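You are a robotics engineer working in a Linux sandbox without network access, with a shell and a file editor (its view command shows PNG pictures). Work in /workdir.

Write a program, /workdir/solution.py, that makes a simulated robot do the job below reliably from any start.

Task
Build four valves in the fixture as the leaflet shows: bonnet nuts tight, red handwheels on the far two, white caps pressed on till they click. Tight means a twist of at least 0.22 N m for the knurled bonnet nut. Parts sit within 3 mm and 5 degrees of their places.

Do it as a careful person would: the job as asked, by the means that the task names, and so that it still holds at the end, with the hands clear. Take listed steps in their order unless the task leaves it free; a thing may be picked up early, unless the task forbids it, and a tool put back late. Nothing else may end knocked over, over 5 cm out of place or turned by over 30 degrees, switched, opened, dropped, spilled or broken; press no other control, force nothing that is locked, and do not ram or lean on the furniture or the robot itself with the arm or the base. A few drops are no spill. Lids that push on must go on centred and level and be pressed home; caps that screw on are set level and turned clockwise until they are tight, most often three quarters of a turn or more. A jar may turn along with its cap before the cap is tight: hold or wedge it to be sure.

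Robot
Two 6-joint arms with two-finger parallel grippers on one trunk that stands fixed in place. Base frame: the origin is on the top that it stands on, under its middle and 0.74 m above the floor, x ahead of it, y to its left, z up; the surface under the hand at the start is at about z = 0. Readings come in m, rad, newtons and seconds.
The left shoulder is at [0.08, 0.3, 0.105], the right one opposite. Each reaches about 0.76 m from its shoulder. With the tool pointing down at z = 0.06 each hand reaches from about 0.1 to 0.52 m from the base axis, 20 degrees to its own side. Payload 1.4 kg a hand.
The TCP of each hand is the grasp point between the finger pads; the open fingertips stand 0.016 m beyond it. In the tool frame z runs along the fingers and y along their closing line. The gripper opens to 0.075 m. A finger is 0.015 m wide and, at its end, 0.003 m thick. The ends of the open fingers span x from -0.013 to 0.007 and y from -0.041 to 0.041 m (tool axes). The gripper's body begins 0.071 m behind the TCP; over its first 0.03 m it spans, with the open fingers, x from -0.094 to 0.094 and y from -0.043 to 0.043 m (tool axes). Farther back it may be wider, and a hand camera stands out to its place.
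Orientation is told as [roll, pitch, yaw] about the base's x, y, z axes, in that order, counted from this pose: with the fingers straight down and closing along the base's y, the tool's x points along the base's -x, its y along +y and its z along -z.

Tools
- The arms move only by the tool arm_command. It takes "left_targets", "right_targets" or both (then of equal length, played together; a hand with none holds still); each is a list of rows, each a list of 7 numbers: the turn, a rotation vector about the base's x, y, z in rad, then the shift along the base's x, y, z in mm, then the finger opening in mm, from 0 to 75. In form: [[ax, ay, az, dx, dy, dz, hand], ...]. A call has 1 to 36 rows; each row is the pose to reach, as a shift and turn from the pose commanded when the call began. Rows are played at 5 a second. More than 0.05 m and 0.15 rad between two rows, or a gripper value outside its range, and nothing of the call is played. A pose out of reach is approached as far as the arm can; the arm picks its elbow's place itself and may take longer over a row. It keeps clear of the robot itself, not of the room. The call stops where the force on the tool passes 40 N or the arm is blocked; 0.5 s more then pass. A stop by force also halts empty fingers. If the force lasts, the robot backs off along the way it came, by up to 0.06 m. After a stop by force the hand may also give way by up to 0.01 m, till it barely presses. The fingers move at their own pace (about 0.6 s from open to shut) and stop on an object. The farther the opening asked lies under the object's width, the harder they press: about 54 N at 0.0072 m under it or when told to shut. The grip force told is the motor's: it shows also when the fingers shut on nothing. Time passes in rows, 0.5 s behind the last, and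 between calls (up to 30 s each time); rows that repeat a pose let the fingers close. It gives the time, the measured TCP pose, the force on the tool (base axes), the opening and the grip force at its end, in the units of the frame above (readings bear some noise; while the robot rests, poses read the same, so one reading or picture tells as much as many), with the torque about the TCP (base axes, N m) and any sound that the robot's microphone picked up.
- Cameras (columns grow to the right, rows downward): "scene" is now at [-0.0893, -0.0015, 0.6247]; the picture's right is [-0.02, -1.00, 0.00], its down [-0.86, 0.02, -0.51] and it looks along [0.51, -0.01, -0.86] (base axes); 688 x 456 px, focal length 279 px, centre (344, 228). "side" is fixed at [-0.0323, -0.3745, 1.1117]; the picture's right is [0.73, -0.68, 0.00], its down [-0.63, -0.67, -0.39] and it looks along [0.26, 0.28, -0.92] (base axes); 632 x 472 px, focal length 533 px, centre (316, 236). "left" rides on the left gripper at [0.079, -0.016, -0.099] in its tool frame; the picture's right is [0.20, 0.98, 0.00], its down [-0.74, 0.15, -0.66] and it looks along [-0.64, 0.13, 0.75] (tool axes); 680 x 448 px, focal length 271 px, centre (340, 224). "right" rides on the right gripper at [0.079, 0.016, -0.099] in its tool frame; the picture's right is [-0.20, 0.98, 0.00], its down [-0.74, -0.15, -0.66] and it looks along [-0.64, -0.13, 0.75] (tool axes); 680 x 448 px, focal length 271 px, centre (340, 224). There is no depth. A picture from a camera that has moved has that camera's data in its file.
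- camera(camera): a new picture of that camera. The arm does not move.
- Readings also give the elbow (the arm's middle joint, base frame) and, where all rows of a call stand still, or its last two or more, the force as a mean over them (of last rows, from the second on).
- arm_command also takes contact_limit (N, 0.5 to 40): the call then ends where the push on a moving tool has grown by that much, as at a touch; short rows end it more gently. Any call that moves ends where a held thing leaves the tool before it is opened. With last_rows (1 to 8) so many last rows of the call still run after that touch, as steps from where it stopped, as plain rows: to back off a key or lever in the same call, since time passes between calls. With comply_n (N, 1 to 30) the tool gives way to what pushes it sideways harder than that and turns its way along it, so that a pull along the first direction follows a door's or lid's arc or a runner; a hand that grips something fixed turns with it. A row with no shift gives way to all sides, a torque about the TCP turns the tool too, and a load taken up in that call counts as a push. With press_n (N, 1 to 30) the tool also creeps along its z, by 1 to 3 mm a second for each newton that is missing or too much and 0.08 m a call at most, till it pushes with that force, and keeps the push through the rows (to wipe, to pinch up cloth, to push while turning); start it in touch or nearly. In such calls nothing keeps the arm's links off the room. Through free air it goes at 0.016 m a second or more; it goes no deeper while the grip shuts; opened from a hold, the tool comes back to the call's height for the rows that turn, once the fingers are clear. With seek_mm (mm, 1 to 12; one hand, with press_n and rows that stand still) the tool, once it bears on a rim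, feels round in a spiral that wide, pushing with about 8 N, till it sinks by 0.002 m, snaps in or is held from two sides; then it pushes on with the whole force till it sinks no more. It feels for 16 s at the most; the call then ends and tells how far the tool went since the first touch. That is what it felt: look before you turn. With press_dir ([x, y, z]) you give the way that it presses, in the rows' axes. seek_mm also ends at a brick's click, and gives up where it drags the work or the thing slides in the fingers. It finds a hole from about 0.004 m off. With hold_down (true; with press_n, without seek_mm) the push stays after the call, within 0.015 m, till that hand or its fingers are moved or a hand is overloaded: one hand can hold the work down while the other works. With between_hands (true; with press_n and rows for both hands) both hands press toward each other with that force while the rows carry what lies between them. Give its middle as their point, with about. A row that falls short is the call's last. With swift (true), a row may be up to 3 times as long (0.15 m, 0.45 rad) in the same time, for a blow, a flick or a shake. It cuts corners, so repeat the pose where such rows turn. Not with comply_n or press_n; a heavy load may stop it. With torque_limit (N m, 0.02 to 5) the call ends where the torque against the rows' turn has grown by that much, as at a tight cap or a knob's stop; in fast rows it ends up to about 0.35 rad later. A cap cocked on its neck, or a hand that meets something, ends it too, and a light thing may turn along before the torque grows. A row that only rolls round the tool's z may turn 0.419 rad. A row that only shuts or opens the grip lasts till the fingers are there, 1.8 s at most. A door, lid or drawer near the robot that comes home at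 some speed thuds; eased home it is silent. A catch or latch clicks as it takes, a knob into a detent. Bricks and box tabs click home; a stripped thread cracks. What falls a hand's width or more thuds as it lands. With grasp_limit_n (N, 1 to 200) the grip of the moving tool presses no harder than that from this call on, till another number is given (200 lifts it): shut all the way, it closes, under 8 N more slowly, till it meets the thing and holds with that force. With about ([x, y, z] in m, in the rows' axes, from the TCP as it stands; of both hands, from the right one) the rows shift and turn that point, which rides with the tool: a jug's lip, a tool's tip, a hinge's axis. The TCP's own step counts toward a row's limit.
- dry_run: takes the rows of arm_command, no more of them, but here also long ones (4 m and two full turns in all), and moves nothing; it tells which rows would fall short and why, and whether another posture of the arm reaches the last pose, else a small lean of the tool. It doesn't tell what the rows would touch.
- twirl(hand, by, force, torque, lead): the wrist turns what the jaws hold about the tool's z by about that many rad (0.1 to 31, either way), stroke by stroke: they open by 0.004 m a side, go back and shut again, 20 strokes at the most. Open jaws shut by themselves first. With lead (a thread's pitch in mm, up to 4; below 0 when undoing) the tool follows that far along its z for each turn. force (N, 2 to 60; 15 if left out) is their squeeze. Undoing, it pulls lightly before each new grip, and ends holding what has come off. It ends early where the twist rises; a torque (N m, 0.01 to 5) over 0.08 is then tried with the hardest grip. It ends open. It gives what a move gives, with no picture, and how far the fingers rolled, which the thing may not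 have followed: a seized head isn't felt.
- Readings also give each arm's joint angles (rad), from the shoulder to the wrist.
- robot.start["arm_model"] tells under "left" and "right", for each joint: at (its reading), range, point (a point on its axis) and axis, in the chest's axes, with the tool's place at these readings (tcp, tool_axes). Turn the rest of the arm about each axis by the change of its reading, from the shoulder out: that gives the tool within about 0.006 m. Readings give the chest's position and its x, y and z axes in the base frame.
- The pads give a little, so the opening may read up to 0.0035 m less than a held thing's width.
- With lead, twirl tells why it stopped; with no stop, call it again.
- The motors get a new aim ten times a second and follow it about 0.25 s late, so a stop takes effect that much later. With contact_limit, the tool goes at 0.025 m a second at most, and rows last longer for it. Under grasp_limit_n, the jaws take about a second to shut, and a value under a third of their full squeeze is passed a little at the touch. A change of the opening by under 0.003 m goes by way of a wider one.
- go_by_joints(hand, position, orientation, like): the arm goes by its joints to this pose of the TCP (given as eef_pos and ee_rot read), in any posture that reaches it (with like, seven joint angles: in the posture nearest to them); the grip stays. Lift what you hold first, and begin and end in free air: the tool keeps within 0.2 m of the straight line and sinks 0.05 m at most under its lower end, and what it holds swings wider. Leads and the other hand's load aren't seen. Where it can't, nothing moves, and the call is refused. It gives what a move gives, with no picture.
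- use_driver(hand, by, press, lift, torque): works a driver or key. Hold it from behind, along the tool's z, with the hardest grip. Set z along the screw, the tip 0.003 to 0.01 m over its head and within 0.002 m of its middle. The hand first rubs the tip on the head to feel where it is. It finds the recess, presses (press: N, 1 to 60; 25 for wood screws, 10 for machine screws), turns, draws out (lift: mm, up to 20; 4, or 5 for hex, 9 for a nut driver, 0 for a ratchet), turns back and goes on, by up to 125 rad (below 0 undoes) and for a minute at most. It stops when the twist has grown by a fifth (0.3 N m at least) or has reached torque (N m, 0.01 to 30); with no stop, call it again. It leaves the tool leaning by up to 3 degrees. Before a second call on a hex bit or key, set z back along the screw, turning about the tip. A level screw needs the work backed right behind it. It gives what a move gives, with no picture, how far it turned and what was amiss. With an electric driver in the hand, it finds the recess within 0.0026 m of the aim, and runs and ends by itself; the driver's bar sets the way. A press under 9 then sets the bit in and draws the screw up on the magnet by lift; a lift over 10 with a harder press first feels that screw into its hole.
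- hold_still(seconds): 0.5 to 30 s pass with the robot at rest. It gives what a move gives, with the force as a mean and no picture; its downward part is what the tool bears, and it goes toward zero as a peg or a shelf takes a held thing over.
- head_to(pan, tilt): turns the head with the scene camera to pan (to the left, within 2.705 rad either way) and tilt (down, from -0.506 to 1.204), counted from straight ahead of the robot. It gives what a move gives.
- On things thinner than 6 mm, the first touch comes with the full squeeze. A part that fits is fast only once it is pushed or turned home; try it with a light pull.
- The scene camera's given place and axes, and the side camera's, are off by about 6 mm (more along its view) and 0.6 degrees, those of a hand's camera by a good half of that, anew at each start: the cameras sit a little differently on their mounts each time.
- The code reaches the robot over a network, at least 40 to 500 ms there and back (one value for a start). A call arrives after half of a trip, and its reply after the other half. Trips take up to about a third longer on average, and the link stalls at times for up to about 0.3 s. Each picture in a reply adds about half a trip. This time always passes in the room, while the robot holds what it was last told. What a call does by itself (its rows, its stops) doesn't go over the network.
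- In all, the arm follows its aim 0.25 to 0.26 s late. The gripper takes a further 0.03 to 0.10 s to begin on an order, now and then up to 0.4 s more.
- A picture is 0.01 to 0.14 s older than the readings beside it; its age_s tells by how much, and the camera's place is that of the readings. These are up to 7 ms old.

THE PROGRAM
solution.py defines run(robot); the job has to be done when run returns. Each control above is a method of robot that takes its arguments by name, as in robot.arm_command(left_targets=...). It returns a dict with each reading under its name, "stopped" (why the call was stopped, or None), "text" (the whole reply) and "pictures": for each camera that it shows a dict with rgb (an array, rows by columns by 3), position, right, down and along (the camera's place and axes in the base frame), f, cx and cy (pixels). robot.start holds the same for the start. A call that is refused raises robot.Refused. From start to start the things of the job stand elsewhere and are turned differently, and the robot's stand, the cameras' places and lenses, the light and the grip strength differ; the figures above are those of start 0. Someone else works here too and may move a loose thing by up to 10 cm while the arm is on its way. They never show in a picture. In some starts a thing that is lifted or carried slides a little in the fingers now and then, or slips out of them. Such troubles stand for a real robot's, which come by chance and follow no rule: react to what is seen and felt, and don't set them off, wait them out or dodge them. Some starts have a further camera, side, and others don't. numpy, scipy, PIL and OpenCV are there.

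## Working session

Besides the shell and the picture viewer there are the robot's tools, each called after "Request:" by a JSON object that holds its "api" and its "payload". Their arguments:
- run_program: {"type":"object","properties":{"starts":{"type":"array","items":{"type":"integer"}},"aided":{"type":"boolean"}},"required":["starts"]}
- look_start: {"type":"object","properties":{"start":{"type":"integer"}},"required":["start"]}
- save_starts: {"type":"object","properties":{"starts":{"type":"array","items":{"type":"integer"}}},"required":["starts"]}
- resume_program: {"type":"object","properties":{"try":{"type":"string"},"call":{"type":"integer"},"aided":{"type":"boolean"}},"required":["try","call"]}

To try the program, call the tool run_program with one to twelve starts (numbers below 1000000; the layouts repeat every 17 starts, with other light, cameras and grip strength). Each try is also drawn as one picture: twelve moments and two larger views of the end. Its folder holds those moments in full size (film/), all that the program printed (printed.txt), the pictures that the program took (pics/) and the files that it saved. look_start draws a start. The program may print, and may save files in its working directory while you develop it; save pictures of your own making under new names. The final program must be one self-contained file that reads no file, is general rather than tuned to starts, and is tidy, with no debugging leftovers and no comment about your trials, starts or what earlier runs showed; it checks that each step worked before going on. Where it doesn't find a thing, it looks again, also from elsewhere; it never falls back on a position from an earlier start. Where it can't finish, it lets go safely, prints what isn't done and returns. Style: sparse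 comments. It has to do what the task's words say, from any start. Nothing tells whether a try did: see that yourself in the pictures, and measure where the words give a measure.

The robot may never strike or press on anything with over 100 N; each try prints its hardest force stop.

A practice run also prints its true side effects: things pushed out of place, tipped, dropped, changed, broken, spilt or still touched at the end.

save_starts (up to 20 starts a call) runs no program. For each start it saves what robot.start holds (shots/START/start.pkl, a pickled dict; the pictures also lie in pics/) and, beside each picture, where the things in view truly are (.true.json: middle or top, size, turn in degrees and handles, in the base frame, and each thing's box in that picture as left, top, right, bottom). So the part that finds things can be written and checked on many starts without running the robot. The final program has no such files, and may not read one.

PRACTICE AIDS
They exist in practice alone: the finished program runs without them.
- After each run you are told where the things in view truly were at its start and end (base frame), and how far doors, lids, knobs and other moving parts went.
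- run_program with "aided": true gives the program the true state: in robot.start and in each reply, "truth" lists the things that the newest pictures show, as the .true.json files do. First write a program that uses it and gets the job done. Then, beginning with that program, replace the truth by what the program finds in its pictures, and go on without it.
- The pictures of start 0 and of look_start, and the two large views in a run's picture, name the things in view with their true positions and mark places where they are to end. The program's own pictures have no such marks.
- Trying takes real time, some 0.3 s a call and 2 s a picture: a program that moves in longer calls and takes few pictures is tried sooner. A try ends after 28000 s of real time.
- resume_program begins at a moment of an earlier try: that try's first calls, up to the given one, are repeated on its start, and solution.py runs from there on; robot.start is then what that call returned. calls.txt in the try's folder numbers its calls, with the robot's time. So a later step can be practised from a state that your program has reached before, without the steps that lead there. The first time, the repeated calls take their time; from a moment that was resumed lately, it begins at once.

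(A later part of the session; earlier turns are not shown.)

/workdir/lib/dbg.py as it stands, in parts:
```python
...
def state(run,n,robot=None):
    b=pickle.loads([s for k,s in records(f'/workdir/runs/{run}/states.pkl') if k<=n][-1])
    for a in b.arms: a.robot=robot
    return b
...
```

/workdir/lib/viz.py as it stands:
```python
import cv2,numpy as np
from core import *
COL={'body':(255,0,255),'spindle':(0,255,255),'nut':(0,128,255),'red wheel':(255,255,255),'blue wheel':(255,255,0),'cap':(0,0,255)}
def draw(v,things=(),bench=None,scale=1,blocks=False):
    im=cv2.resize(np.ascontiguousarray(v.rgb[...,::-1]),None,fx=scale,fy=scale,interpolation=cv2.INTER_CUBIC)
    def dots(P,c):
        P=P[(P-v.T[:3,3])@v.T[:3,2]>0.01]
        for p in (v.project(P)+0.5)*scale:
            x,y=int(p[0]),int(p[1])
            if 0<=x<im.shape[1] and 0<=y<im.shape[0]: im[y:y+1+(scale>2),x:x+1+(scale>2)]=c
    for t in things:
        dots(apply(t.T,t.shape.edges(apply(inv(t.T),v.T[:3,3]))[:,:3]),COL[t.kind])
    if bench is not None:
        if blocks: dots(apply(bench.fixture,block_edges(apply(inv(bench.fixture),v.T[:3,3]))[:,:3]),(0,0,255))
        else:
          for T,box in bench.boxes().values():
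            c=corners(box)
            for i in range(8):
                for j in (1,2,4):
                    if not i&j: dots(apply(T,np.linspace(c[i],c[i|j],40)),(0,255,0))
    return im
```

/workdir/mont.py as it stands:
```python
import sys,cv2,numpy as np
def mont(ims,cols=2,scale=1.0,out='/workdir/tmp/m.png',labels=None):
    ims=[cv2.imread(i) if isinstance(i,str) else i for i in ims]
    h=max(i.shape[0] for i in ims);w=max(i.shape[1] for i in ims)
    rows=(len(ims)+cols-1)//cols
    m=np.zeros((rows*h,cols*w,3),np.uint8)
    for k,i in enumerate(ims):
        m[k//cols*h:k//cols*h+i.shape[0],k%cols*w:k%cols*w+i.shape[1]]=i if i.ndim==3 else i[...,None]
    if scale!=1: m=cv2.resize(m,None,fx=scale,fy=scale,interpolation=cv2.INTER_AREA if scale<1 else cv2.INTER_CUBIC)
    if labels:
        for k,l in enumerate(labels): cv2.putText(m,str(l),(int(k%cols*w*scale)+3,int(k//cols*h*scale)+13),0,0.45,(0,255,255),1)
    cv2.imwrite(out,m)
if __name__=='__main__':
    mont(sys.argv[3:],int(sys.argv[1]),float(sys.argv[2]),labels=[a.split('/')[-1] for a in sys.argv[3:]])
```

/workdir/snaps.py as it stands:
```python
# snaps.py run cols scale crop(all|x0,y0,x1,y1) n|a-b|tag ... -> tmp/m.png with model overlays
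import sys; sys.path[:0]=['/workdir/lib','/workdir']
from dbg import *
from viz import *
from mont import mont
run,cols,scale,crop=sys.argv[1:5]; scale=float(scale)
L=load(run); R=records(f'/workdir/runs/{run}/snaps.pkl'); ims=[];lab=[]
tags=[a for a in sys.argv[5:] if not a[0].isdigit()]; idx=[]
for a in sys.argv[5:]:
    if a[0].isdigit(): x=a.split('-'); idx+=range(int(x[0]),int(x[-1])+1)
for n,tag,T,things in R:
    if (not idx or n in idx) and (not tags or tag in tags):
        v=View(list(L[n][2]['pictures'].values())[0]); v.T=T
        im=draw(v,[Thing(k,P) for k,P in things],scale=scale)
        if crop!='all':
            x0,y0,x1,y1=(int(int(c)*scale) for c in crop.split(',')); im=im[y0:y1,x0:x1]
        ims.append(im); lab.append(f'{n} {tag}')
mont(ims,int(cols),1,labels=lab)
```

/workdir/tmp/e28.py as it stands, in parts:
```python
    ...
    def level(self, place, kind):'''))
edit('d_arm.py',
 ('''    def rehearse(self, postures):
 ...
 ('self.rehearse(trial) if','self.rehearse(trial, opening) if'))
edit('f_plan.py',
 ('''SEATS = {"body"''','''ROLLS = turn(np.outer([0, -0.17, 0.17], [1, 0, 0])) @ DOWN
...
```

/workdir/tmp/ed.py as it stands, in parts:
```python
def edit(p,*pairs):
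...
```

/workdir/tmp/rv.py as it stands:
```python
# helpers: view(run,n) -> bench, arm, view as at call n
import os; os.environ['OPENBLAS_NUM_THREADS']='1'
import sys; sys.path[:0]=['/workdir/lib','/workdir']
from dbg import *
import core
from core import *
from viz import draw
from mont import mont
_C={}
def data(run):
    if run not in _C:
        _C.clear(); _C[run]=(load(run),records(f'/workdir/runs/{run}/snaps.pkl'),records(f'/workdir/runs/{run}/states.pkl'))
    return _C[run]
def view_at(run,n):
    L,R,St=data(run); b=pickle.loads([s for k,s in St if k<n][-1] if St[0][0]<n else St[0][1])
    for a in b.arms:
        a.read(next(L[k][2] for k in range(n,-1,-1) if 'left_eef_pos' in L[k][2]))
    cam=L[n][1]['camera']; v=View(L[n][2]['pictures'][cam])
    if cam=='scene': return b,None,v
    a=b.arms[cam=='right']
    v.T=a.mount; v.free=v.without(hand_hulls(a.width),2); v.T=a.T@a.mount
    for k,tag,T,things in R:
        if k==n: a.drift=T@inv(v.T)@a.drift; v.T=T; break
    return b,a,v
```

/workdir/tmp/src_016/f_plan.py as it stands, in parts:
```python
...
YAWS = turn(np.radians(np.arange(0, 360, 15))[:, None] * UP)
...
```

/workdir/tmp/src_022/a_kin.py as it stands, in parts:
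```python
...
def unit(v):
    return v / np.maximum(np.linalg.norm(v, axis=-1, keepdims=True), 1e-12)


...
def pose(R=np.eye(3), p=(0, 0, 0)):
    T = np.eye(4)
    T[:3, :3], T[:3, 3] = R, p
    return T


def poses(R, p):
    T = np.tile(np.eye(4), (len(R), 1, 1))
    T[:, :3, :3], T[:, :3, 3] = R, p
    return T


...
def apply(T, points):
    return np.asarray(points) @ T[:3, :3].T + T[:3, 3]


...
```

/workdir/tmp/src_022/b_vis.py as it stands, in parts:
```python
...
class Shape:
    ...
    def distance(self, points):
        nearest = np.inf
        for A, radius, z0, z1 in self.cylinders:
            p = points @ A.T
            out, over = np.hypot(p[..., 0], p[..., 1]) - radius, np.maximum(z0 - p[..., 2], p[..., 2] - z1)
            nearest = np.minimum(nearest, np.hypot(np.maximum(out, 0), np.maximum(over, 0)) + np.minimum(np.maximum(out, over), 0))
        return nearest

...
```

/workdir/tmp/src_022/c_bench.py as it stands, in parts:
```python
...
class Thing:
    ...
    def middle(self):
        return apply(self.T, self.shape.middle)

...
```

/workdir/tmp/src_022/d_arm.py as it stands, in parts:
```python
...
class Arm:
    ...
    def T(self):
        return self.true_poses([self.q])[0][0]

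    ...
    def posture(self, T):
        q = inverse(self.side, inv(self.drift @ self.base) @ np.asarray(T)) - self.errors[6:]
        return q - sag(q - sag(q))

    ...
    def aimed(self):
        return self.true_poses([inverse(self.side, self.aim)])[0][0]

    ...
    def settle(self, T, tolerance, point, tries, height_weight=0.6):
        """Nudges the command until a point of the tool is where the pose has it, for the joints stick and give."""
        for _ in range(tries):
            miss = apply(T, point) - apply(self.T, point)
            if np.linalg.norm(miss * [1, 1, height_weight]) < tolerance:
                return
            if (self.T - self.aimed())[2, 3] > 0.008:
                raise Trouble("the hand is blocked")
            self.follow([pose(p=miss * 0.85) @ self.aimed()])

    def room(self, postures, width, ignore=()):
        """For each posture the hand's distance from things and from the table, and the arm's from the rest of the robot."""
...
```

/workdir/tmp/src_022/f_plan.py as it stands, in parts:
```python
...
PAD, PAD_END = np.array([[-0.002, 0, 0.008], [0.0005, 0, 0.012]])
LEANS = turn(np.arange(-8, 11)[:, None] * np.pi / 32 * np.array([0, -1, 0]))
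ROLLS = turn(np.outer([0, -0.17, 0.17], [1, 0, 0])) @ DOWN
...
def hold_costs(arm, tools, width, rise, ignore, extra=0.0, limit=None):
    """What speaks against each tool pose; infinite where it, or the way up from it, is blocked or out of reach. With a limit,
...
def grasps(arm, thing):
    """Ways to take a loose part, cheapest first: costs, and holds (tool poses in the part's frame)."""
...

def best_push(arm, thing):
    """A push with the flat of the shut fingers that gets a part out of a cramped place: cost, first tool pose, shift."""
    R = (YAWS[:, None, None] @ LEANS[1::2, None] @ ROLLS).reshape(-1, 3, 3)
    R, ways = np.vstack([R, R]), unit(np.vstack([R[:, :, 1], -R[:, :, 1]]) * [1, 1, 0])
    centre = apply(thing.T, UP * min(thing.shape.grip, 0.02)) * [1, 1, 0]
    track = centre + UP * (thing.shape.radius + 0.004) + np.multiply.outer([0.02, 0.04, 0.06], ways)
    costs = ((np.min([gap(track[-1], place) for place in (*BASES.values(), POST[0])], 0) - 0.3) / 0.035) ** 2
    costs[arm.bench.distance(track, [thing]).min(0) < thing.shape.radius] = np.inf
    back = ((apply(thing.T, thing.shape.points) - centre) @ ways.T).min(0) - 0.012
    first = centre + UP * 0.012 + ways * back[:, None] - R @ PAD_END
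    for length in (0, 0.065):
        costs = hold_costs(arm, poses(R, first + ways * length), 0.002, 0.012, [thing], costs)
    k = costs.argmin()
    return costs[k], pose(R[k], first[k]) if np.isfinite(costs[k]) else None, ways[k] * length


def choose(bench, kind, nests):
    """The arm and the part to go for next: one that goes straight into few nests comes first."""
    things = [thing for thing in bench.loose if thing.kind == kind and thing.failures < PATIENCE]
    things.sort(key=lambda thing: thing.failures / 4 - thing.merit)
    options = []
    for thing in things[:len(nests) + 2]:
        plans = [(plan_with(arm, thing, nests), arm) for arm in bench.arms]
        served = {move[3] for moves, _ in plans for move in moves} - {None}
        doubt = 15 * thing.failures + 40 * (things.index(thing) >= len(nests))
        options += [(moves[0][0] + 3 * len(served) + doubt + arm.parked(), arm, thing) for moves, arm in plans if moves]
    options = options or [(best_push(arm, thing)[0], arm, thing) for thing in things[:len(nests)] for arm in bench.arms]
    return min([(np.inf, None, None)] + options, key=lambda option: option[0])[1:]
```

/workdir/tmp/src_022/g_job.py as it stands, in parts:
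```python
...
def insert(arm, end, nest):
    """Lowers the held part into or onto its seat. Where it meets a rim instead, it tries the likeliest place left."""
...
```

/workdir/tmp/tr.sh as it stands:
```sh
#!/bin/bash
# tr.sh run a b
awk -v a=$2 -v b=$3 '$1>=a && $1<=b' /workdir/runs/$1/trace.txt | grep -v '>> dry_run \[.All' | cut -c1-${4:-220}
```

```bash
cd /workdir; cat src/c_bench.py
```

```text
# ---------------------------------------------------------------- what stands on the bench

HUES = {"body": "grey", "spindle": "brass", "nut": "brass", "red wheel": "red", "blue wheel": "blue", "cap": "grey"}
NEAR = 0.0015  # metres a pixel, below which a part's edges can be fitted
YAWS = turn(np.radians(np.arange(0, 360, 15))[:, None] * UP)
RACK = np.array([[-0.102, -0.023, 0], [0.102, 0.023, 0.021]])
LEAFLET = np.array([[0, -0.215, 0], [0.12, 0.215, 0.31]])
PRINT = np.array([[0.004, -0.208, 0], [0.01, 0.208, 0.31]])
POST = np.array([[0.008, 0, 0], [-0.1, 0, 0.54]])
POST_FOOT = np.array([[-0.048, -0.048, 0], [0.048, 0.048, 0.05]])
ARM_FOOT = np.array([[-0.036, -0.102, 0], [0.036, 0.102, 0.003]])


class Thing:
    def __init__(self, kind, T, merit=0.0, eye=None):
        self.kind, self.shape, self.T, self.merit = kind, SHAPES[kind], T, merit
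        self.eye = self.middle + UP if eye is None else eye
        self.origin, self.failures, self.fast, self.sure = T, 0, False, False

    @property
    def middle(self):
        return apply(self.T, self.shape.middle)

    @property
    def upright(self):
        return tilt_of(self.T) < 0.35

    def hulls(self):
        return [apply(self.T, hull) for hull in self.shape.hulls]

    def check_side(self, view, free):
        """Takes that one of the look-alike poses which the picture speaks for; tells whether it is another than before."""
        k = (shown_face if self.shape.hollow else open_side)(view, self.shape, self.T, free)
        self.sure |= k is not None
        if self.shape.hollow and not self.sure:
            k = int(self.T[2, 2] < -0.9)
        if k:
            self.T = sharpen(view, self.shape, lookalikes(self.shape, self.T)[k], free)[0]
        return bool(k)


def ways_to_lie(shape, rarity):
    """Orientations of a part that stands (0), has fallen over (1) or leans on something (2), in groups of one kind."""
    leaning = [(tilt, side) for tilt in np.radians(np.arange(22, 180, 22))
               for side in np.arange(0, 6.2, 7 if shape.round else 0.4 / np.sin(tilt))]
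    return [YAWS[:1 if shape.round and not tilt else None] @ tipped(tilt, side) for tilt, side in ([(0, 0)], shape.falls, leaning)[rarity]]


def outlines(mask, radius):
    return list(cv2.findContours(cv2.morphologyEx(mask, cv2.MORPH_OPEN, disc(radius)), cv2.RETR_EXTERNAL, cv2.CHAIN_APPROX_NONE)[0])


class Blob:
    """A patch of one hue, cut out of a picture at a coarse scale."""

    def __init__(self, view, mask, free, pixel):
        x, y, w, h = cv2.boundingRect(mask)
        self.view, self.pixel, self.middle = view, pixel, np.array([x + w / 2, y + h / 2])
        self.scale, size = min(1, 60 / (w + h)), np.array([w, h]) + max(w, h) + 12
        self.origin = self.middle - size / 2
        warp = np.c_[np.eye(2), -self.origin] * self.scale
        self.mask, self.free = (cv2.warpAffine(m.astype(np.float32), warp, (size * self.scale).astype(int)) for m in (mask, free))
        self.centre = tuple(np.array(self.mask.shape) // 2)

    def overlaps(self, shape, T):
        """How well the part's outline matches the blob under each shift. In a near picture the blob may hold other parts too."""
        drawn = np.zeros(2 * np.array(self.mask.shape), np.float32)
        pixels = (self.view.project(apply(T, shape.points)) - self.origin) * self.scale * 2 + 0.5
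        for hull in (np.clip(pixels, -999, 999) * 16).astype(np.int32).reshape(len(shape.hulls), -1, 2):
            cv2.fillConvexPoly(drawn, cv2.convexHull(hull), 1, shift=4)
        drawn = cv2.resize(drawn, self.mask.shape[::-1], interpolation=cv2.INTER_AREA)
        wider = cv2.dilate(drawn, disc(1 + int(0.003 * self.scale / self.pixel)))
        inside, near, seen = (cv2.filter2D(image, -1, kernel, borderType=cv2.BORDER_CONSTANT)
                              for image, kernel in ((self.mask, drawn), (self.mask, wider), (self.free, drawn)))
        stray, share = (self.mask.sum() - near) * (0.2 if self.pixel < NEAR else 1), seen / (drawn.sum() + 1)
        return np.where(share > 0.5, inside / (seen + near - inside + stray + 1) * np.abs(share) ** 0.3, 0)

    def match(self, shape, R, level):
        """Rests a part on a level under the blob; gives the overlap of the two outlines and the pose."""
        height = level + (R @ shape.middle)[2] - (shape.points @ R[2]).min()
        _, overlap, _, best = cv2.minMaxLoc(self.overlaps(shape, shape.resting(R, self.view.on_level(self.middle, height), level)))
        shift = np.subtract(best, self.centre[::-1]) / self.scale
        return overlap, shape.resting(R, self.view.on_level(self.middle + shift, height), level)


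def refit(view, shape, T, spread, free, axes=np.eye(3)):
    """Fits a part's edges near a pose, with the spread of turns and shifts given in the axes. Gives the pose, the share
    of its edges that fit, and the weight of that evidence."""
    frame, camera = pose(axes), view.T
    T, view.T = inv(frame) @ T, inv(frame) @ camera
    pixel = np.linalg.norm(T[:3, 3] - view.T[:3, 3]) / view.f
    shifts = grid(2, min(1, 1.2 * pixel / max(spread[3:])), np.diag(spread[3:])[np.argsort(spread[3:])[1:]])
    start, _ = best_shift(view, shape.edges, T, shifts, free)
    T, share, count = fit_edges(view, shape.edges, T, spread, free, start, apply(T, UP * shape.grip), (3, 2, 1.5, 1.5))
    view.T = camera
    return frame @ T, share * min(1, count / 20), count * (1 - 0.55 / max(share, 0.1))


def lookalikes(shape, T):
    """Poses that an outline hardly tells apart: a flat part either way up, a standing body by quarter turns."""
    if shape.hollow:
        return [T, T @ pose(rot_y(np.pi), 2 * shape.middle)]
    return [T] if shape.round or T[2, 2] < 0.93 else [T @ pose(R) for R in YAWS[::6]]


def open_side(view, shape, T, free):
    """The quarter turns that bring a standing body's side without a pipe to where the picture shows none; None if in doubt."""
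    sides, signs = lookalikes(shape, T), []
    if len(sides) < 4 or np.linalg.norm((T - view.T)[:3, 3]) / view.f > NEAR:
        return None
    for side in sides:
        others = [apply(other, PIPE.points) for other in sides if other is not side]
        drawn, clear = view.cover([apply(side, PIPE.points)]), free & view.without(others + [apply(T, np.vstack(shape.hulls[8:]))], 2)
        share = fit_edges(view, PIPE.edges, side, [0.002, 0.002, 0.02, 0.0005, 0.0005, 0.0005], clear, reaches=(2, 1.5))[1]
        area = (drawn & clear).sum() + 1
        metal = (drawn & clear & view.colours["pale"]).sum() / area
        signs.append(min(1, 6 * area / (drawn.sum() + 99)) * (np.sqrt(metal * share) - 0.35))
    return np.argmin(signs) if np.ptp(sorted(signs)[:2]) > 0.12 else None


def shown_face(view, shape, T, free):
    """0 if a flat part shows the face, hollow or closed, that its pose turns to the camera, 1 if the other; None if in doubt."""
    sight = apply(inv(T), view.T[:3, 3]) - shape.middle
    if abs(unit(sight)[2]) < 0.35 or np.linalg.norm(sight) / view.f > NEAR:
        return None
    face, *radii = shape.hollow
    expected = (face > shape.middle[2]) == (sight[2] > 0)
    rings = [view.project(apply(T, shape.circle(np.eye(3), r, face if expected else shape.top - face, 0, 24)[:, :3])) for r in radii]
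    seen = np.all([sample(free, ring, cv2.INTER_NEAREST) for ring in rings], 0)
    if seen.sum() < 10:
        return None
    inner, outer = (sample(view.soft, ring[seen]).mean(1) + 5 for ring in rings)
    return int((np.percentile(inner / outer, 25) < 0.81) != expected)


def sharpen(view, shape, T, free, play=0.003, lean=0.007, across=None):
    """Refines the pose of a resting part; it may be turned a little, or lean in the rack. Fingers may hold it across."""
    turns = []
    if not shape.round or abs(T[2, 2]) < 0.85:
        turns = np.outer([-0.1, 0.1], UP)
    elif shape is SHAPES["spindle"] and tilt_of(T) > 0.08 - 25 * T[2, 3]:
        turns, lean = grid(0.14, 0.14), 0.05
    guesses = [(T, 0)] + [(moved(T, np.r_[vector, 0, 0, 0], T[:3, 3]), 3) for vector in turns]
    yaw, narrow = (0, play) if across is None else (heading(across), 0.0005)
    spread = [lean, lean, 0.07, narrow, play, 0.001 + 0.03 * lean]
    fits = [(refit(view, shape, guess, spread, free, rot_z(yaw)), doubt) for guess, doubt in guesses]
    return max(fits, key=lambda fit: fit[0][2] - fit[1])[0][:2]


def identify(blob, kinds, level, free, thorough):
    """The part that explains a blob best, or None."""
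    view, pixel, best = blob.view, blob.pixel, (0.0, None)
    for rarity, good_enough in enumerate((1.23, 0.97, 0)[:2 + thorough]):
        tried = []
        for kind in kinds:
            for group in ways_to_lie(SHAPES[kind], rarity):
                matches = [(*blob.match(SHAPES[kind], R, level(kind)), kind) for R in group]
                tried += [match for k, match in enumerate(matches) if matches[k - 1][0] <= match[0] >= matches[k + 1 - len(group)][0]]
        tried.sort(key=lambda match: -match[0])
        for overlap, T, kind in tried[:2 + 5 * rarity]:
            if overlap > max(0.5, tried[0][0] - 0.12):
                shape, share = SHAPES[kind], 0.55
                if pixel < NEAR:
                    guesses = lookalikes(shape, T) if shape.hollow and not rarity else [T]
                    T, share = max((sharpen(view, shape, guess, free, 0.0015 + pixel, (0.007, 0.02, 0.12)[rarity]) for guess in guesses),
                                   key=lambda fit: fit[1])
                    overlap = blob.overlaps(shape, T)[blob.centre]
                score = 0.75 * (overlap + share) - (0.02 + 40 * pixel) * rarity
                dbg("cand", rarity, kind, np.degrees(tilt_of(T)), overlap, share) if VERBOSE else 0  # DEV
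                if score > best[0] and overlap + share > 1.13 + 0.05 * rarity:
                    best = score, Thing(kind, T, score - 250 * pixel, view.T[:3, 3])
        if best[0] > good_enough:
            break
    if best[1]:
        best[1].check_side(view, free)
    return best[1]


def box_distance(points, box):
    beyond = np.maximum(box[0] - points, points - box[1])
    return np.linalg.norm(np.maximum(beyond, 0), axis=-1) + np.minimum(beyond.max(-1), 0)


def rod_distance(points, a, b):
    along = np.clip(((points - a) * (b - a)).sum(-1) / ((b - a) ** 2).sum(-1), 0, 1)
    return np.linalg.norm(points - a - along[..., None] * (b - a), axis=-1)


def arm_rods(joints):
    """An arm's links as (end, end, radius), from its joint places."""
    foot = joints[..., 0, :] * [1, 1, 0]
    links = ((1, 2, 0.042), (2, 3, 0.045), (3, 4, 0.045), (4, 6, 0.09))
    return [(foot, joints[..., 0, :], 0.043)] + [(joints[..., i, :], joints[..., j, :], radius) for i, j, radius in links]


class Bench:
    def __init__(self, fixture):
        self.fixture = fixture
        self.leaflet = self.rack = None
        self.loose, self.built, self.arms = [], [[] for _ in NESTS], []

    def stand(self):
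        """Where the robot's base frame lies in the bench's."""
        return pose(p=np.mean([arm.foot() for arm in self.arms], 0) - [BASES["left"][0], 0, 0])

    def boxes(self):
        blocks = np.array([BLOCKS[:, 0].min(0), BLOCKS[:, 1].max(0)])
        boxes = {"plate": (self.fixture, PLATE), "lugs": (self.fixture, LUGS), "blocks": (self.fixture, blocks),
                 "leaflet": (self.leaflet, LEAFLET), "print": (self.leaflet, PRINT), "rack": (self.rack, RACK),
                 "post": (self.stand(), POST_FOOT), **{arm.side: (pose(p=arm.foot()), ARM_FOOT) for arm in self.arms}}
        return {name: (T, box) for name, (T, box) in boxes.items() if T is not None}

    def hulls(self, names, margin=0.004):
        return [apply(T, corners(box + [[-margin], [margin]])) for name, (T, box) in self.boxes().items() if name in names]

    def post(self):
        return *apply(self.stand(), POST), 0.028

    def mounted(self):
        return [thing for stack in self.built for thing in stack]

    def hulls_before(self, view, place):
        """The outlines of the parts that may hide a place from a camera."""
        things = self.mounted() + [thing for thing in self.loose if thing.merit > 0.7]
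        eye = view.T[:3, 3]
        return [hull for thing in things if gap(thing.middle, eye) < gap(place, eye) - 0.02 for hull in thing.hulls()]

    def level(self, place, kind):
        """The height of what a part would stand on here; a spindle sinks into the rack."""
        in_rack = (0.005, 0.002) if kind == "spindle" else (0.02, -0.006)
        for T, box, height, margin in ((self.rack, RACK, *in_rack), (self.fixture, PLATE, PLATE_TOP, -0.006)):
            if T is not None and box_distance(apply(inv(T), place)[:2], box[:, :2]) < margin:
                return height
        return 0.0

    def grounded(self, view, thing):
        """An upright part's pose, moved along the line of sight toward the table if it is only a little off it."""
        sight = unit(view.T[:3, 3] - apply(thing.T, UP * thing.shape.grip))
        height = apply(thing.T, UP * thing.shape.foot)[2] * (thing.upright and not self.level(thing.middle, thing.kind))
        return pose(p=-1.15 * sight * height * np.exp(-(height / 0.0018) ** 2)) @ thing.T

    def distance(self, points, ignore=()):
        """Distance of points from everything on the bench but the table and the robot, up to 0.1 m."""
        nearest = np.full(points.shape[:-1], 0.1)
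        for T, box in self.boxes().values():
            nearest = np.minimum(nearest, box_distance(apply(inv(T), points), box))
        for thing in self.loose + self.mounted():
            near = np.abs(points - thing.middle).max(-1) < 0.11
            if thing not in ignore and near.any():
                nearest[near] = np.minimum(nearest[near], thing.shape.distance(apply(inv(thing.T), points[near])))
        return nearest

    def robot_hulls(self, view):
        ball = unit(grid(1, 1, np.eye(3)))
        rods = [rod for arm in self.arms for rod in arm_rods(arm.joint_places(arm.q))]
        rods = [(a, b, r) for a, b, r in rods if rod_distance(view.T[:3, 3], a, b) > r + 0.05] + [self.post()]
        loads = [hull for arm in self.arms for hull in arm.load_hulls()]
        return [np.vstack([a + ball * r, b + ball * r]) for a, b, r in rods] + loads

    def note_leaflet(self, view):
        white = view.colours["white"] & view.without(self.robot_hulls(view))
        for contour in sorted(cv2.findContours(white, cv2.RETR_EXTERNAL, cv2.CHAIN_APPROX_SIMPLE)[0], key=cv2.contourArea)[:-4:-1]:
            ring = view.on_level(cv2.approxPolyDP(cv2.convexHull(contour), 4, True)[:, 0], 0)
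            edges = [(a, b) for a, b in zip(ring, np.roll(ring, 1, 0)) if 0.36 < abs(a[1] - b[1]) < gap(a, b) < 0.5]
            if edges:
                a, b = sorted(min(edges, key=lambda e: e[0][0] + e[1][0]), key=lambda p: p[1])
                if 0.3 < a[0] < 0.9:
                    self.leaflet = pose(rot_z(np.arctan2(a[0] - b[0], b[1] - a[1])) @ rot_y(0.55), (a + b) / 2 - [0.008, 0, 0])
                    return

    def note_rack(self, view):
        masks = view.colours
        clear = view.without(self.hulls(self.boxes(), 0) + self.robot_hulls(view))
        clear &= 1 - cv2.morphologyEx(1 - masks["mat"], cv2.MORPH_OPEN, disc(20))
        rack, score = find_pattern(view, clear * (masks["slate"] + masks["grey"] - masks["white"]), RACK[None], 12)
        self.rack = rack if score > 0.55 else None

    def note(self, view, around=None):
        """Brings the list of loose parts up to date with a picture; gives the parts that it shows."""
        masks = dict(view.colours)
        built = [hull for thing in self.mounted() for hull in thing.hulls()]
        clear = view.without(self.hulls(["print"], 0) + self.robot_hulls(view) + built, 2)
        low = view.T[2, 3] < 0.4
        fittings = [apply(self.fixture, corners(box + [[-0.002], [0.002]])) for box in (*BLOCKS, LABEL)]
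        plate = view.cover([apply(self.fixture, corners(PLATE)[1::2])]) * low
        bare = clear & view.without(fittings, 2) & (plate | view.without(self.hulls(set(self.boxes()) - {"rack"}), 1))
        masks["grey"] = masks["pale"] & (1 - view.plain(masks["grey"]) * low)
        for thing in list(self.loose):
            drawn = view.cover(thing.hulls())
            close = np.linalg.norm(thing.middle - view.T[:3, 3]) < 0.4
            if close and sample(clear, view.project(np.vstack(thing.hulls())), cv2.INTER_NEAREST).mean() > 0.7:
                if (drawn & clear & masks[HUES[thing.kind]]).sum() < 0.1 * (drawn & clear).sum():
                    self.loose.remove(thing)
        seen = [thing for hue in ("brass", "red", "blue", "grey")
                for thing in self.parts_in(view, hue, masks, bare if hue == "grey" else clear, around)]
        return [self.merge(thing, around is not None) for thing in seen]

    def parts_in(self, view, hue, masks, free, around):
        mask = cv2.morphologyEx(masks[hue] & free, cv2.MORPH_CLOSE, disc(5 if hue == "brass" else 1)) & (1 - masks["mat"] | masks["dark"] | masks["pale"])
        contours = outlines(cv2.morphologyEx(mask, cv2.MORPH_CLOSE, disc(1)), 1)
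        whole = len(contours)
        for k, contour in enumerate(contours):
            place = view.on_level((contour.min(0) + contour.max(0))[0] / 2, 0.02)
            distance = np.linalg.norm(place - view.T[:3, 3])
            rays = unit(view.on_level(contour[::2, 0], 0.02) - view.T[:3, 3])
            size, pixel = np.linalg.norm(np.ptp(rays, axis=0)) * distance, distance / view.f
            kinds = [kind for kind, shape in SHAPES.items()
                     if HUES[kind] == hue and 0.4 < size / np.linalg.norm(np.ptp(shape.points, axis=0)) < 1.4 + 0.6 * (pixel < NEAR)]
            if (not kinds or rays[:, 2].mean() > -0.35 or min(gap(place, base) for base in BASES.values()) > 0.75
                    or place[0] < -0.1 or (around is not None and gap(place, around) > 0.13)):
                continue
            patch = cv2.drawContours(np.zeros_like(mask), [contour], 0, 1, -1) & free
            area = patch.sum()
            if area * pixel ** 2 < 0.00008 or (hue == "grey" and (patch & masks["white"]).sum() < (0.03 if "body" in kinds else 0.15) * area):
                continue
            sought = around is not None and gap(place, around) < 0.05 and pixel < 0.001
            thing = identify(Blob(view, patch, free, pixel), kinds, lambda kind: self.level(place, kind), free, sought)
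            if thing and (k < whole or thing.merit > 0.85):
                ring = (cv2.dilate(patch, disc(7)) - cv2.dilate(patch, disc(2))) & free
                off_the_mat = (ring & masks["mat"]).sum() < 0.2 * ring.sum() and not self.level(place, thing.kind)
                thing.merit -= 0.5 * off_the_mat * (not sought)
                yield thing
                free = free & view.without(thing.hulls(), 2)
                contours += outlines(patch & free, 3) * int(pixel < NEAR)

    def merge(self, new, fresh):
        """Two sightings are of one part if the line of sight of the poorer passes through the better."""
        for old in sorted(self.loose, key=lambda old: gap(old.middle, new.middle)):
            poorer, better = sorted((old, new), key=lambda thing: thing.merit)
            radius = max(old.shape.radius, new.shape.radius)
            in_line = rod_distance(better.middle, poorer.eye, poorer.middle) < 0.008 + radius and poorer.merit < 0.85
            neighbours = old.kind == new.kind and gap(old.eye, new.eye) == 0
            if HUES[old.kind] == HUES[new.kind] and not neighbours and gap(old.middle, new.middle) < (0.04 if in_line else 0.008) + radius:
                fragment = new.shape.radius < old.shape.radius / 2
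                if new.merit > old.merit - 0.25 * fresh + 0.6 * fragment:
                    if old.kind == new.kind and old.sure > new.sure:
                        axis = 2 * new.shape.round
                        new.T = next((T for T in lookalikes(new.shape, new.T) if T[:, axis] @ old.T[:, axis] > 0.8), new.T)
                    old.kind, old.shape, old.T, old.merit, old.eye = new.kind, new.shape, new.T, new.merit, new.eye
                    old.sure |= new.sure
                return old
        self.loose.append(new)
        return new
```

```bash
cd /workdir; bash tmp/tr.sh 022_start27 204 256; python3 snaps.py 022_start27 3 0.8 all 206-245
```

```text
206 FETCH left body [536.7 61.6 25.5]
209 hover body True body [536.7 61.6 25.5] [5.9 0.1 -2.3] 0.87 tilt 45.32
211 hover body True body [542.5 61.7 23.2] [4.3 -6.7 -0.8] 0.71 tilt 46.31
212 plan None [156.2 26.6 24.9] lean 0.56 0.16 tilt 46.31 35.48
214 close look [-0.97 1.68 0.16] 0.57 0.54
216 TROUBLE the hand is blocked
222 FETCH left body [541.1 56.6 20.6]
224 hover body True body [541.1 56.6 20.6] [1.7 3.8 1.7] 0.81 tilt 46.51
226 hover body True body [542.9 60.4 22.3] [3.4 -10.3 -1.0] 0.71 tilt 46.02
227 plan None [156.2 26.6 24.9] lean 0.56 0.15 tilt 46.02 35.41
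229 close look [0.31 -2.73 -0.87] -1.47 0.51
230 TROUBLE the hand is blocked
237 FETCH left body [540.2 49.1 20.5]
239 hover body True body [540.2 49.1 20.5] [0.5 0.8 3.4] 0.80 tilt 46.10
240 plan None [156.2 26.6 25.2] lean 0.56 0.16 tilt 46.10 35.84
242 close look [-1.12 -0.04 0.58] 2.53 0.64
244 grip 23.10 [0.23 -0.23 0.07] [-0.35 0.73 -0.28 -0.85 -0.48 -0.79]
245 held [0.05 0.03 0.51] 3.04 0.81 0.48
247    >> dry_run ['every row is in reach']
250 hold 0.40 0.56 SLID [2.70 -0.19 -1.15] [0.00 0.03 -0.01]
252 sink 7.01 [0.5 -3.2 -1.3] [-0.50 0.50 1.50] [-0.31 0.50 -0.00]
253 sink 6.60 [-0.19 0.22 -0.41] [-0.20 -0.90 2.20] [-0.31 0.50 -0.00]
255 FETCH right body [158.7 23.6 25.5]
256    >> dry_run ['every row is in reach']
```

View /workdir/tmp/m.png

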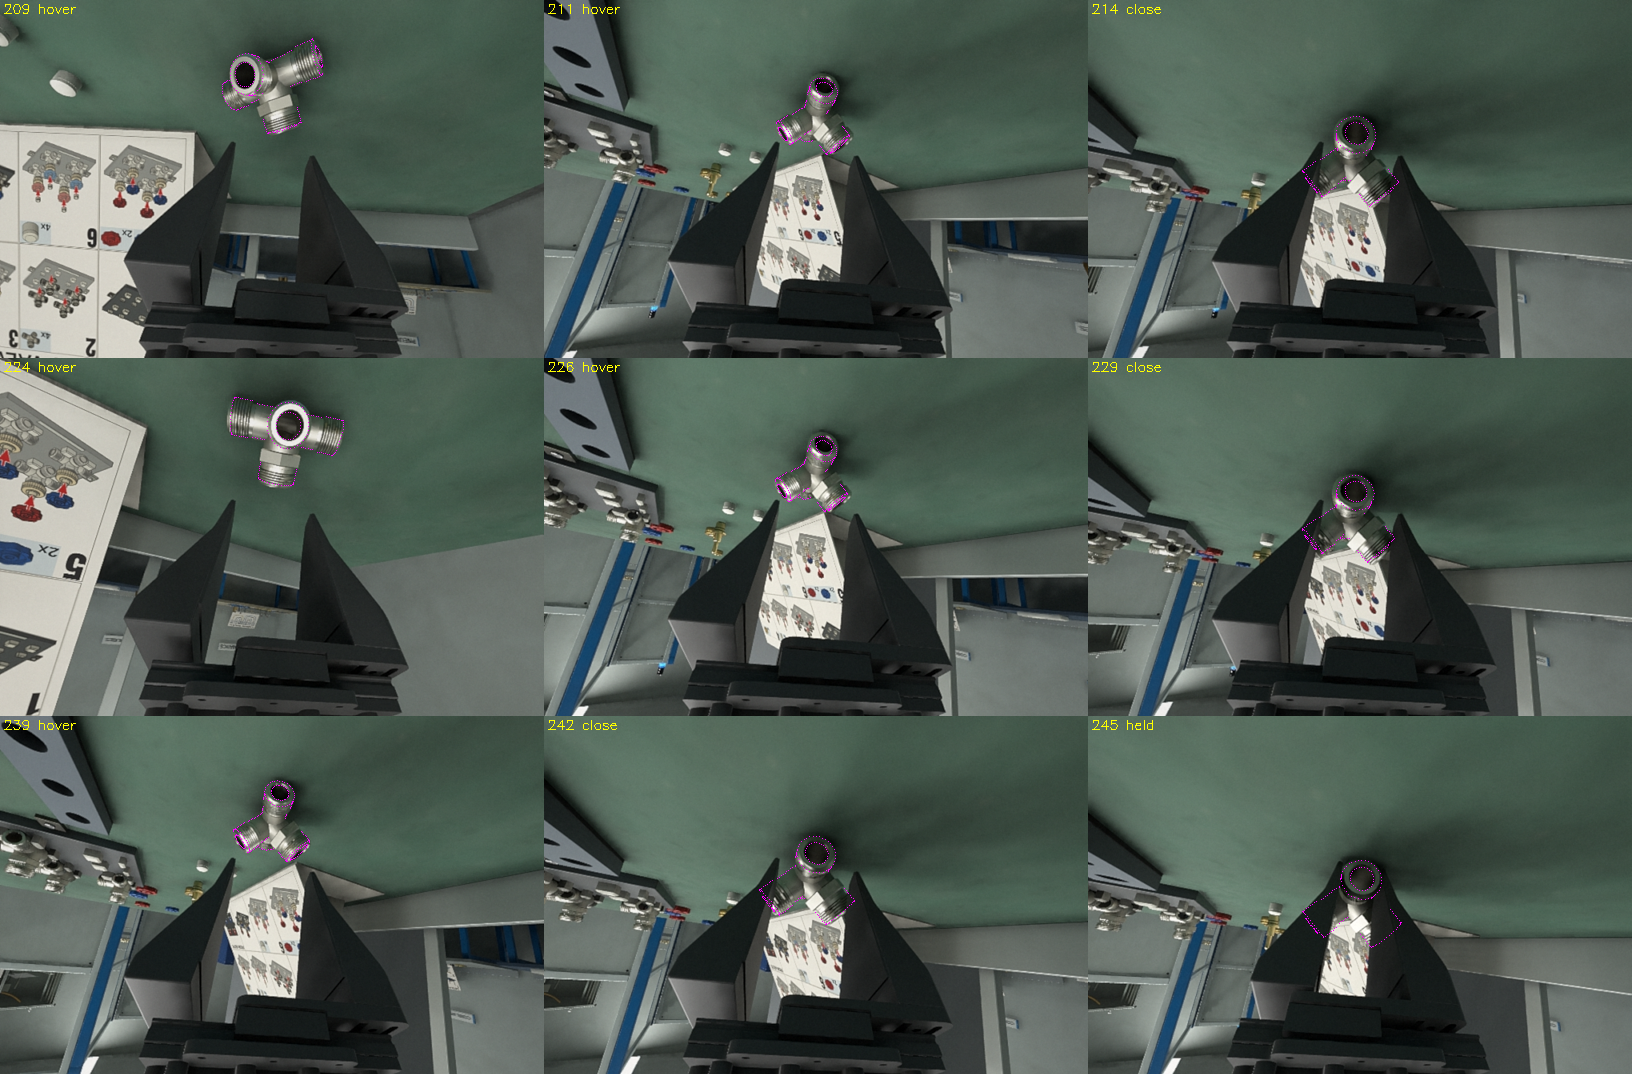

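```bash
cd /workdir/tmp; python3 calls.py 022_start27 212 217; python3 calls.py 022_start27 227 231;  python3 calls.py 022_start27 240 245; cat calls.py
```

```text
212 l 4 [-0.0 -0.0 -0.1 7.0 -4.8 0.1 46.0] T [516.0 105.9 96.8] F [-5.2, 0.4, -1.9] w 46.0 q [-0.31 0.62 -0.40 -0.64 -0.46 -0.75] room [58.0 80.7 170.2]
213 l 5 [-0.0 0.0 -0.0 7.5 -21.4 -63.8 46.0] T [526.7 86.0 36.3] F [-0.3, 0.9, 1.5] w 46.0 q [-0.34 0.71 -0.29 -0.85 -0.45 -0.71] room [58.0 20.2 171.4]
214 camera
215 l 2 [-0.0 0.0 -0.0 -4.6 -1.4 -16.4 46.0] T [523.6 85.3 21.3] F [4.4, 0.5, 3.1] w 46.0 q [-0.35 0.71 -0.23 -0.92 -0.45 -0.71] room [58.0 5.1 171.4]
216 l 1 [-0.0 0.0 -0.0 -1.1 -0.4 -1.2 46.0] T [523.4 85.3 21.3] F [3.9, 0.0, 4.5] w 46.0 q [-0.35 0.70 -0.22 -0.93 -0.45 -0.71] room [58.0 5.1 171.3]
217 l 1 [-0.0 -0.0 0.0 4.3 3.1 8.1 46.0] T [524.1 86.7 22.2] F [1.7, 0.2, 1.3] w 46.0 q [-0.35 0.70 -0.22 -0.93 -0.45 -0.71] room [58.0 5.9 171.3]
227 l 4 [-0.0 -0.0 -0.1 8.2 -7.3 0.2 46.0] T [517.9 102.8 95.8] F [-3.5, 1.9, 0.8] w 46.0 q [-0.31 0.67 -0.46 -0.58 -0.49 -0.81] room [58.0 79.8 170.8]
228 l 5 [-0.0 0.0 -0.0 6.2 -21.9 -64.6 46.0] T [528.5 83.6 36.2] F [0.7, 1.1, 1.3] w 46.0 q [-0.34 0.73 -0.34 -0.81 -0.47 -0.78] room [58.0 20.0 171.8]
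229 camera
230 l 2 [-0.0 0.0 -0.0 -3.1 -6.0 -18.0 46.0] T [527.0 78.9 21.5] F [2.0, 1.5, 3.5] w 46.0 q [-0.36 0.74 -0.29 -0.87 -0.47 -0.76] room [58.0 5.2 171.9]
231 l 1 [0.0 -0.0 0.0 4.1 4.2 9.4 46.0] T [527.7 80.7 22.0] F [-1.7, 1.0, -0.9] w 46.0 q [-0.35 0.74 -0.29 -0.87 -0.47 -0.76] room [58.0 5.7 171.9]
240 l 4 [-0.0 -0.0 -0.0 0.7 0.4 -0.0 46.0] T [514.4 103.6 96.7] F [-2.8, 0.2, 0.0] w 46.0 q [-0.31 0.65 -0.45 -0.57 -0.50 -0.85] room [58.0 80.7 170.6]
241 l 5 [-0.0 0.0 -0.0 5.8 -22.0 -62.0 46.0] T [522.1 82.2 36.8] F [-1.2, 1.2, 0.8] w 46.0 q [-0.35 0.72 -0.32 -0.79 -0.49 -0.80] room [58.0 20.8 171.6]
242 camera
243 l 2 [-0.0 0.0 -0.0 -2.1 -1.7 -15.1 46.0] T [520.0 80.0 21.9] F [3.6, -0.2, 2.0] w 46.0 q [-0.35 0.73 -0.28 -0.85 -0.49 -0.79] room [58.0 5.9 171.7]
244 l 1 [-0.00 -0.00 -0.00 0.00 0.00 0.00 0.00] T [520.4 80.5 21.7] F [-2.6, 1.7, -1.3] w 23.1 q [-0.35 0.73 -0.28 -0.85 -0.48 -0.79] room [58.0 5.8 171.8]
245 camera
from rv import *
run,a,z=sys.argv[1],int(sys.argv[2]),int(sys.argv[3])
L,R,St=data(run); b=state(run,a)
for n in range(a,z+1):
    name,kw,o=L[n]
    if name!='arm_command': print(n,name); continue
    side='left' if 'left_targets' in kw else 'right'; arm=b.arms[side=='right']; arm.read(o)
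    rows=np.array(kw[side+'_targets'])
    print(n,side[0],len(rows),fmt(rows[-1]),'T',fmt(arm.T[:3,3]*1000),'F',o[side+'_ft_force'],'w %.1f'%(arm.width*1000),'q',fmt(arm.q),'room',fmt(np.ravel(arm.room([arm.q],arm.width,b.loose))*1000))
```

```bash
cd /workdir; cat > tmp/e31.py <<'EOF'
import sys; sys.path.insert(0,'/workdir/tmp')
from ed import edit
edit('f_plan.py',
('def best_push(arm, thing):','def choose(','''def best_push(arm, thing):
    """A push with the shut fingers, by choice with their flat, that gets a part out of a cramped place: cost, first tool
    pose, shift."""
    R = (YAWS[:, None, None] @ LEANS[1::2, None] @ ROLLS).reshape(-1, 3, 3)
    centre, pushes = apply(thing.T, UP * min(thing.shape.grip, 0.02)) * [1, 1, 0], []
    for way in YAWS[:, :, 0]:
        track = centre + UP * (thing.shape.radius + 0.004) + np.outer([0.02, 0.04, 0.06], way)
        if arm.bench.distance(track, [thing]).min() > thing.shape.radius:
            costs = ((gap([*BASES.values(), POST[0]], track[-1]).min() - 0.3) / 0.035) ** 2 + 12 * np.arccos(np.abs(0.999 * R[:, :, 1] @ way))
            first = centre + UP * 0.012 + way * (((apply(thing.T, thing.shape.points) - centre) @ way).min() - 0.012) - R @ PAD_END
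            for length in (0, 0.065):
                costs = hold_costs(arm, poses(R, first + way * length), 0.002, 0.012, [thing], costs)
            pushes += [(costs.min(), poses(R, first)[costs.argmin()], way * length)] * int(np.isfinite(costs.min()))
    pushes.sort(key=lambda push: push[0])
    for cost, first, shift in pushes:
        pushed = Thing(thing.kind, pose(p=0.85 * shift) @ thing.T)
        if any((grasps(taker, pushed)[0] < 20).any() for taker in arm.bench.arms):
            return cost, first, shift
    return (pushes[0][0] + 150, *pushes[0][1:]) if pushes else (np.inf, None, None)


'''))
edit('d_arm.py',('if (self.T - self.aimed())[2, 3] > 0.008:','if (self.T - self.aimed())[2, 3] > max(0.008, 0.026 * gap(self.T[:3, 3], BASES[self.side])):'))
EOF
cat tmp/ed.py; python3 tmp/e31.py; python3 build.py; cat > tmp/x8.py <<'EOF'
from rv import *
for run,n,kind in (('022_start27',384,'spindle'),('022_start27',393,'spindle'),('022_start27',410,'spindle'),('017_start5',902,'cap'),('019_start22',1191,'cap'),('019_start5',810,'cap')):
  b=state(run,n); t=[t for t in b.loose if t.kind==kind and t.middle[0]<0.15 and abs(t.middle[1])<0.3][0]
  print(run,t.middle,'axis',t.T[:3,2])
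  for arm in b.arms:
    t0=time.time()
    print(arm.side,'barred',len(arm.barred),'grasp',grasps(arm,t)[0][:3])
    c,first,*rest=best_push(arm,t)
    if first is None: print(' no push'); continue
    q=arm.posture(first)
    p=Thing(t.kind,pose(p=0.85*rest[0])@t.T)
    print(' push %.0f'%c,'lean %.0f'%np.degrees(np.arcsin(-first[2,0])),rest,'flat %.2f'%(first[:3,1]@unit(rest[0])),q,np.ravel(arm.room([q],0.002)),'%.1fs'%(time.time()-t0),[grasps(a,p)[0][:1] for a in b.arms])
EOF
cd tmp; python3 x8.py
```

```text
def edit(p,*pairs):
    p='/workdir/src/'+p; s=open(p).read()
    for pair in pairs:
        if len(pair)==2:
            old,new=pair; assert s.count(old)==1,(p,s.count(old),old); s=s.replace(old,new)
        else:
            a,b,new=pair; assert s.count(a)==1,(p,s.count(a),a); i=s.index(a); j=s.index(b,i) if b else len(s); s=s[:i]+new+s[j:]
    open(p,'w').write(s)
022_start27 [ 0.033 -0.136  0.016] axis [-0.217  0.954  0.206]
left barred 0 grasp []
 push 192 lean 39 [array([0.063, 0.017, 0.   ])] flat 0.40 [-1.503  0.535  0.029 -0.954 -0.659 -0.768] [-0.002  0.006  0.038] 4.7s [array([], dtype=float64), array([28.149])]
right barred 0 grasp [76.9]
 push 187 lean -6 [array([-0.063, -0.017,  0.   ])] flat 0.71 [ 1.388 -0.111  0.802 -0.571  0.051 -0.384] [0.006 0.008 0.037] 9.8s [array([], dtype=float64), array([29.413])]
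022_start27 [ 0.033 -0.136  0.016] axis [-0.217  0.954  0.206]
left barred 0 grasp []
 push 192 lean 39 [array([0.063, 0.017, 0.   ])] flat 0.40 [-1.503  0.535  0.029 -0.954 -0.659 -0.768] [-0.002  0.006  0.038] 4.9s [array([], dtype=float64), array([25.96])]
right barred 1 grasp []
 push 188 lean -6 [array([-0.063, -0.017,  0.   ])] flat 0.71 [ 1.384 -0.121  0.801 -0.562  0.06  -0.376] [0.006 0.008 0.037] 9.1s [array([], dtype=float64), array([23.279])]
022_start27 [ 0.045 -0.192  0.015] axis [-0.242  0.945  0.219]
left barred 0 grasp []
 no push
right barred 1 grasp []
 no push
017_start5 [0.116 0.254 0.008] axis [ 0. -0.  1.]
left barred 0 grasp [49.905 55.739 60.285]
 push 91 lean -39 [array([ 0.017, -0.063,  0.   ])] flat -0.99 [-0.125  0.235  0.84  -0.313 -0.072  0.28 ] [0.007 0.    0.021] 8.0s [array([8.897]), array([16.68])]
right barred 0 grasp [100.182 105.262 111.282]
 push 333 lean -39 [array([-0.017, -0.063,  0.   ])] flat -0.92 [ 1.25   0.916 -0.388 -0.918  0.599 -1.9  ] [0.005 0.    0.014] 4.3s [array([40.741]), array([69.868])]
019_start22 [0.108 0.25  0.007] axis [ 0.001 -0.     1.   ]
left barred 0 grasp [47.537 52.362 57.616]
 push 87 lean -39 [array([ 0.017, -0.063,  0.   ])] flat -0.99 [-0.124  0.24   0.837 -0.317 -0.078  0.28 ] [0.007 0.    0.021] 6.5s [array([7.673]), array([15.664])]
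right barred 0 grasp [100.089 104.953 110.839]
 push 327 lean -39 [array([-0.017, -0.063,  0.   ])] flat -0.92 [ 1.249  0.919 -0.397 -0.905  0.604 -1.896] [0.005 0.    0.015] 3.8s [array([37.262]), array([68.248])]
019_start5 [0.104 0.247 0.007] axis [ 0.001 -0.001  1.   ]
left barred 0 grasp [77.478 84.523 86.16 ]
 push 146 lean -39 [array([ 0.017, -0.063,  0.   ])] flat -0.99 [-0.171  0.197  0.887 -0.335 -0.102  0.317] [0.006 0.    0.009] 6.1s [array([14.028]), array([29.087])]
right barred 0 grasp []
 push 386 lean -39 [array([-0.017, -0.063,  0.   ])] flat -0.99 [ 1.247  1.149 -0.851 -0.488  0.669 -1.575] [0.007 0.    0.008] 1.9s [array([44.081]), array([92.9])]
```

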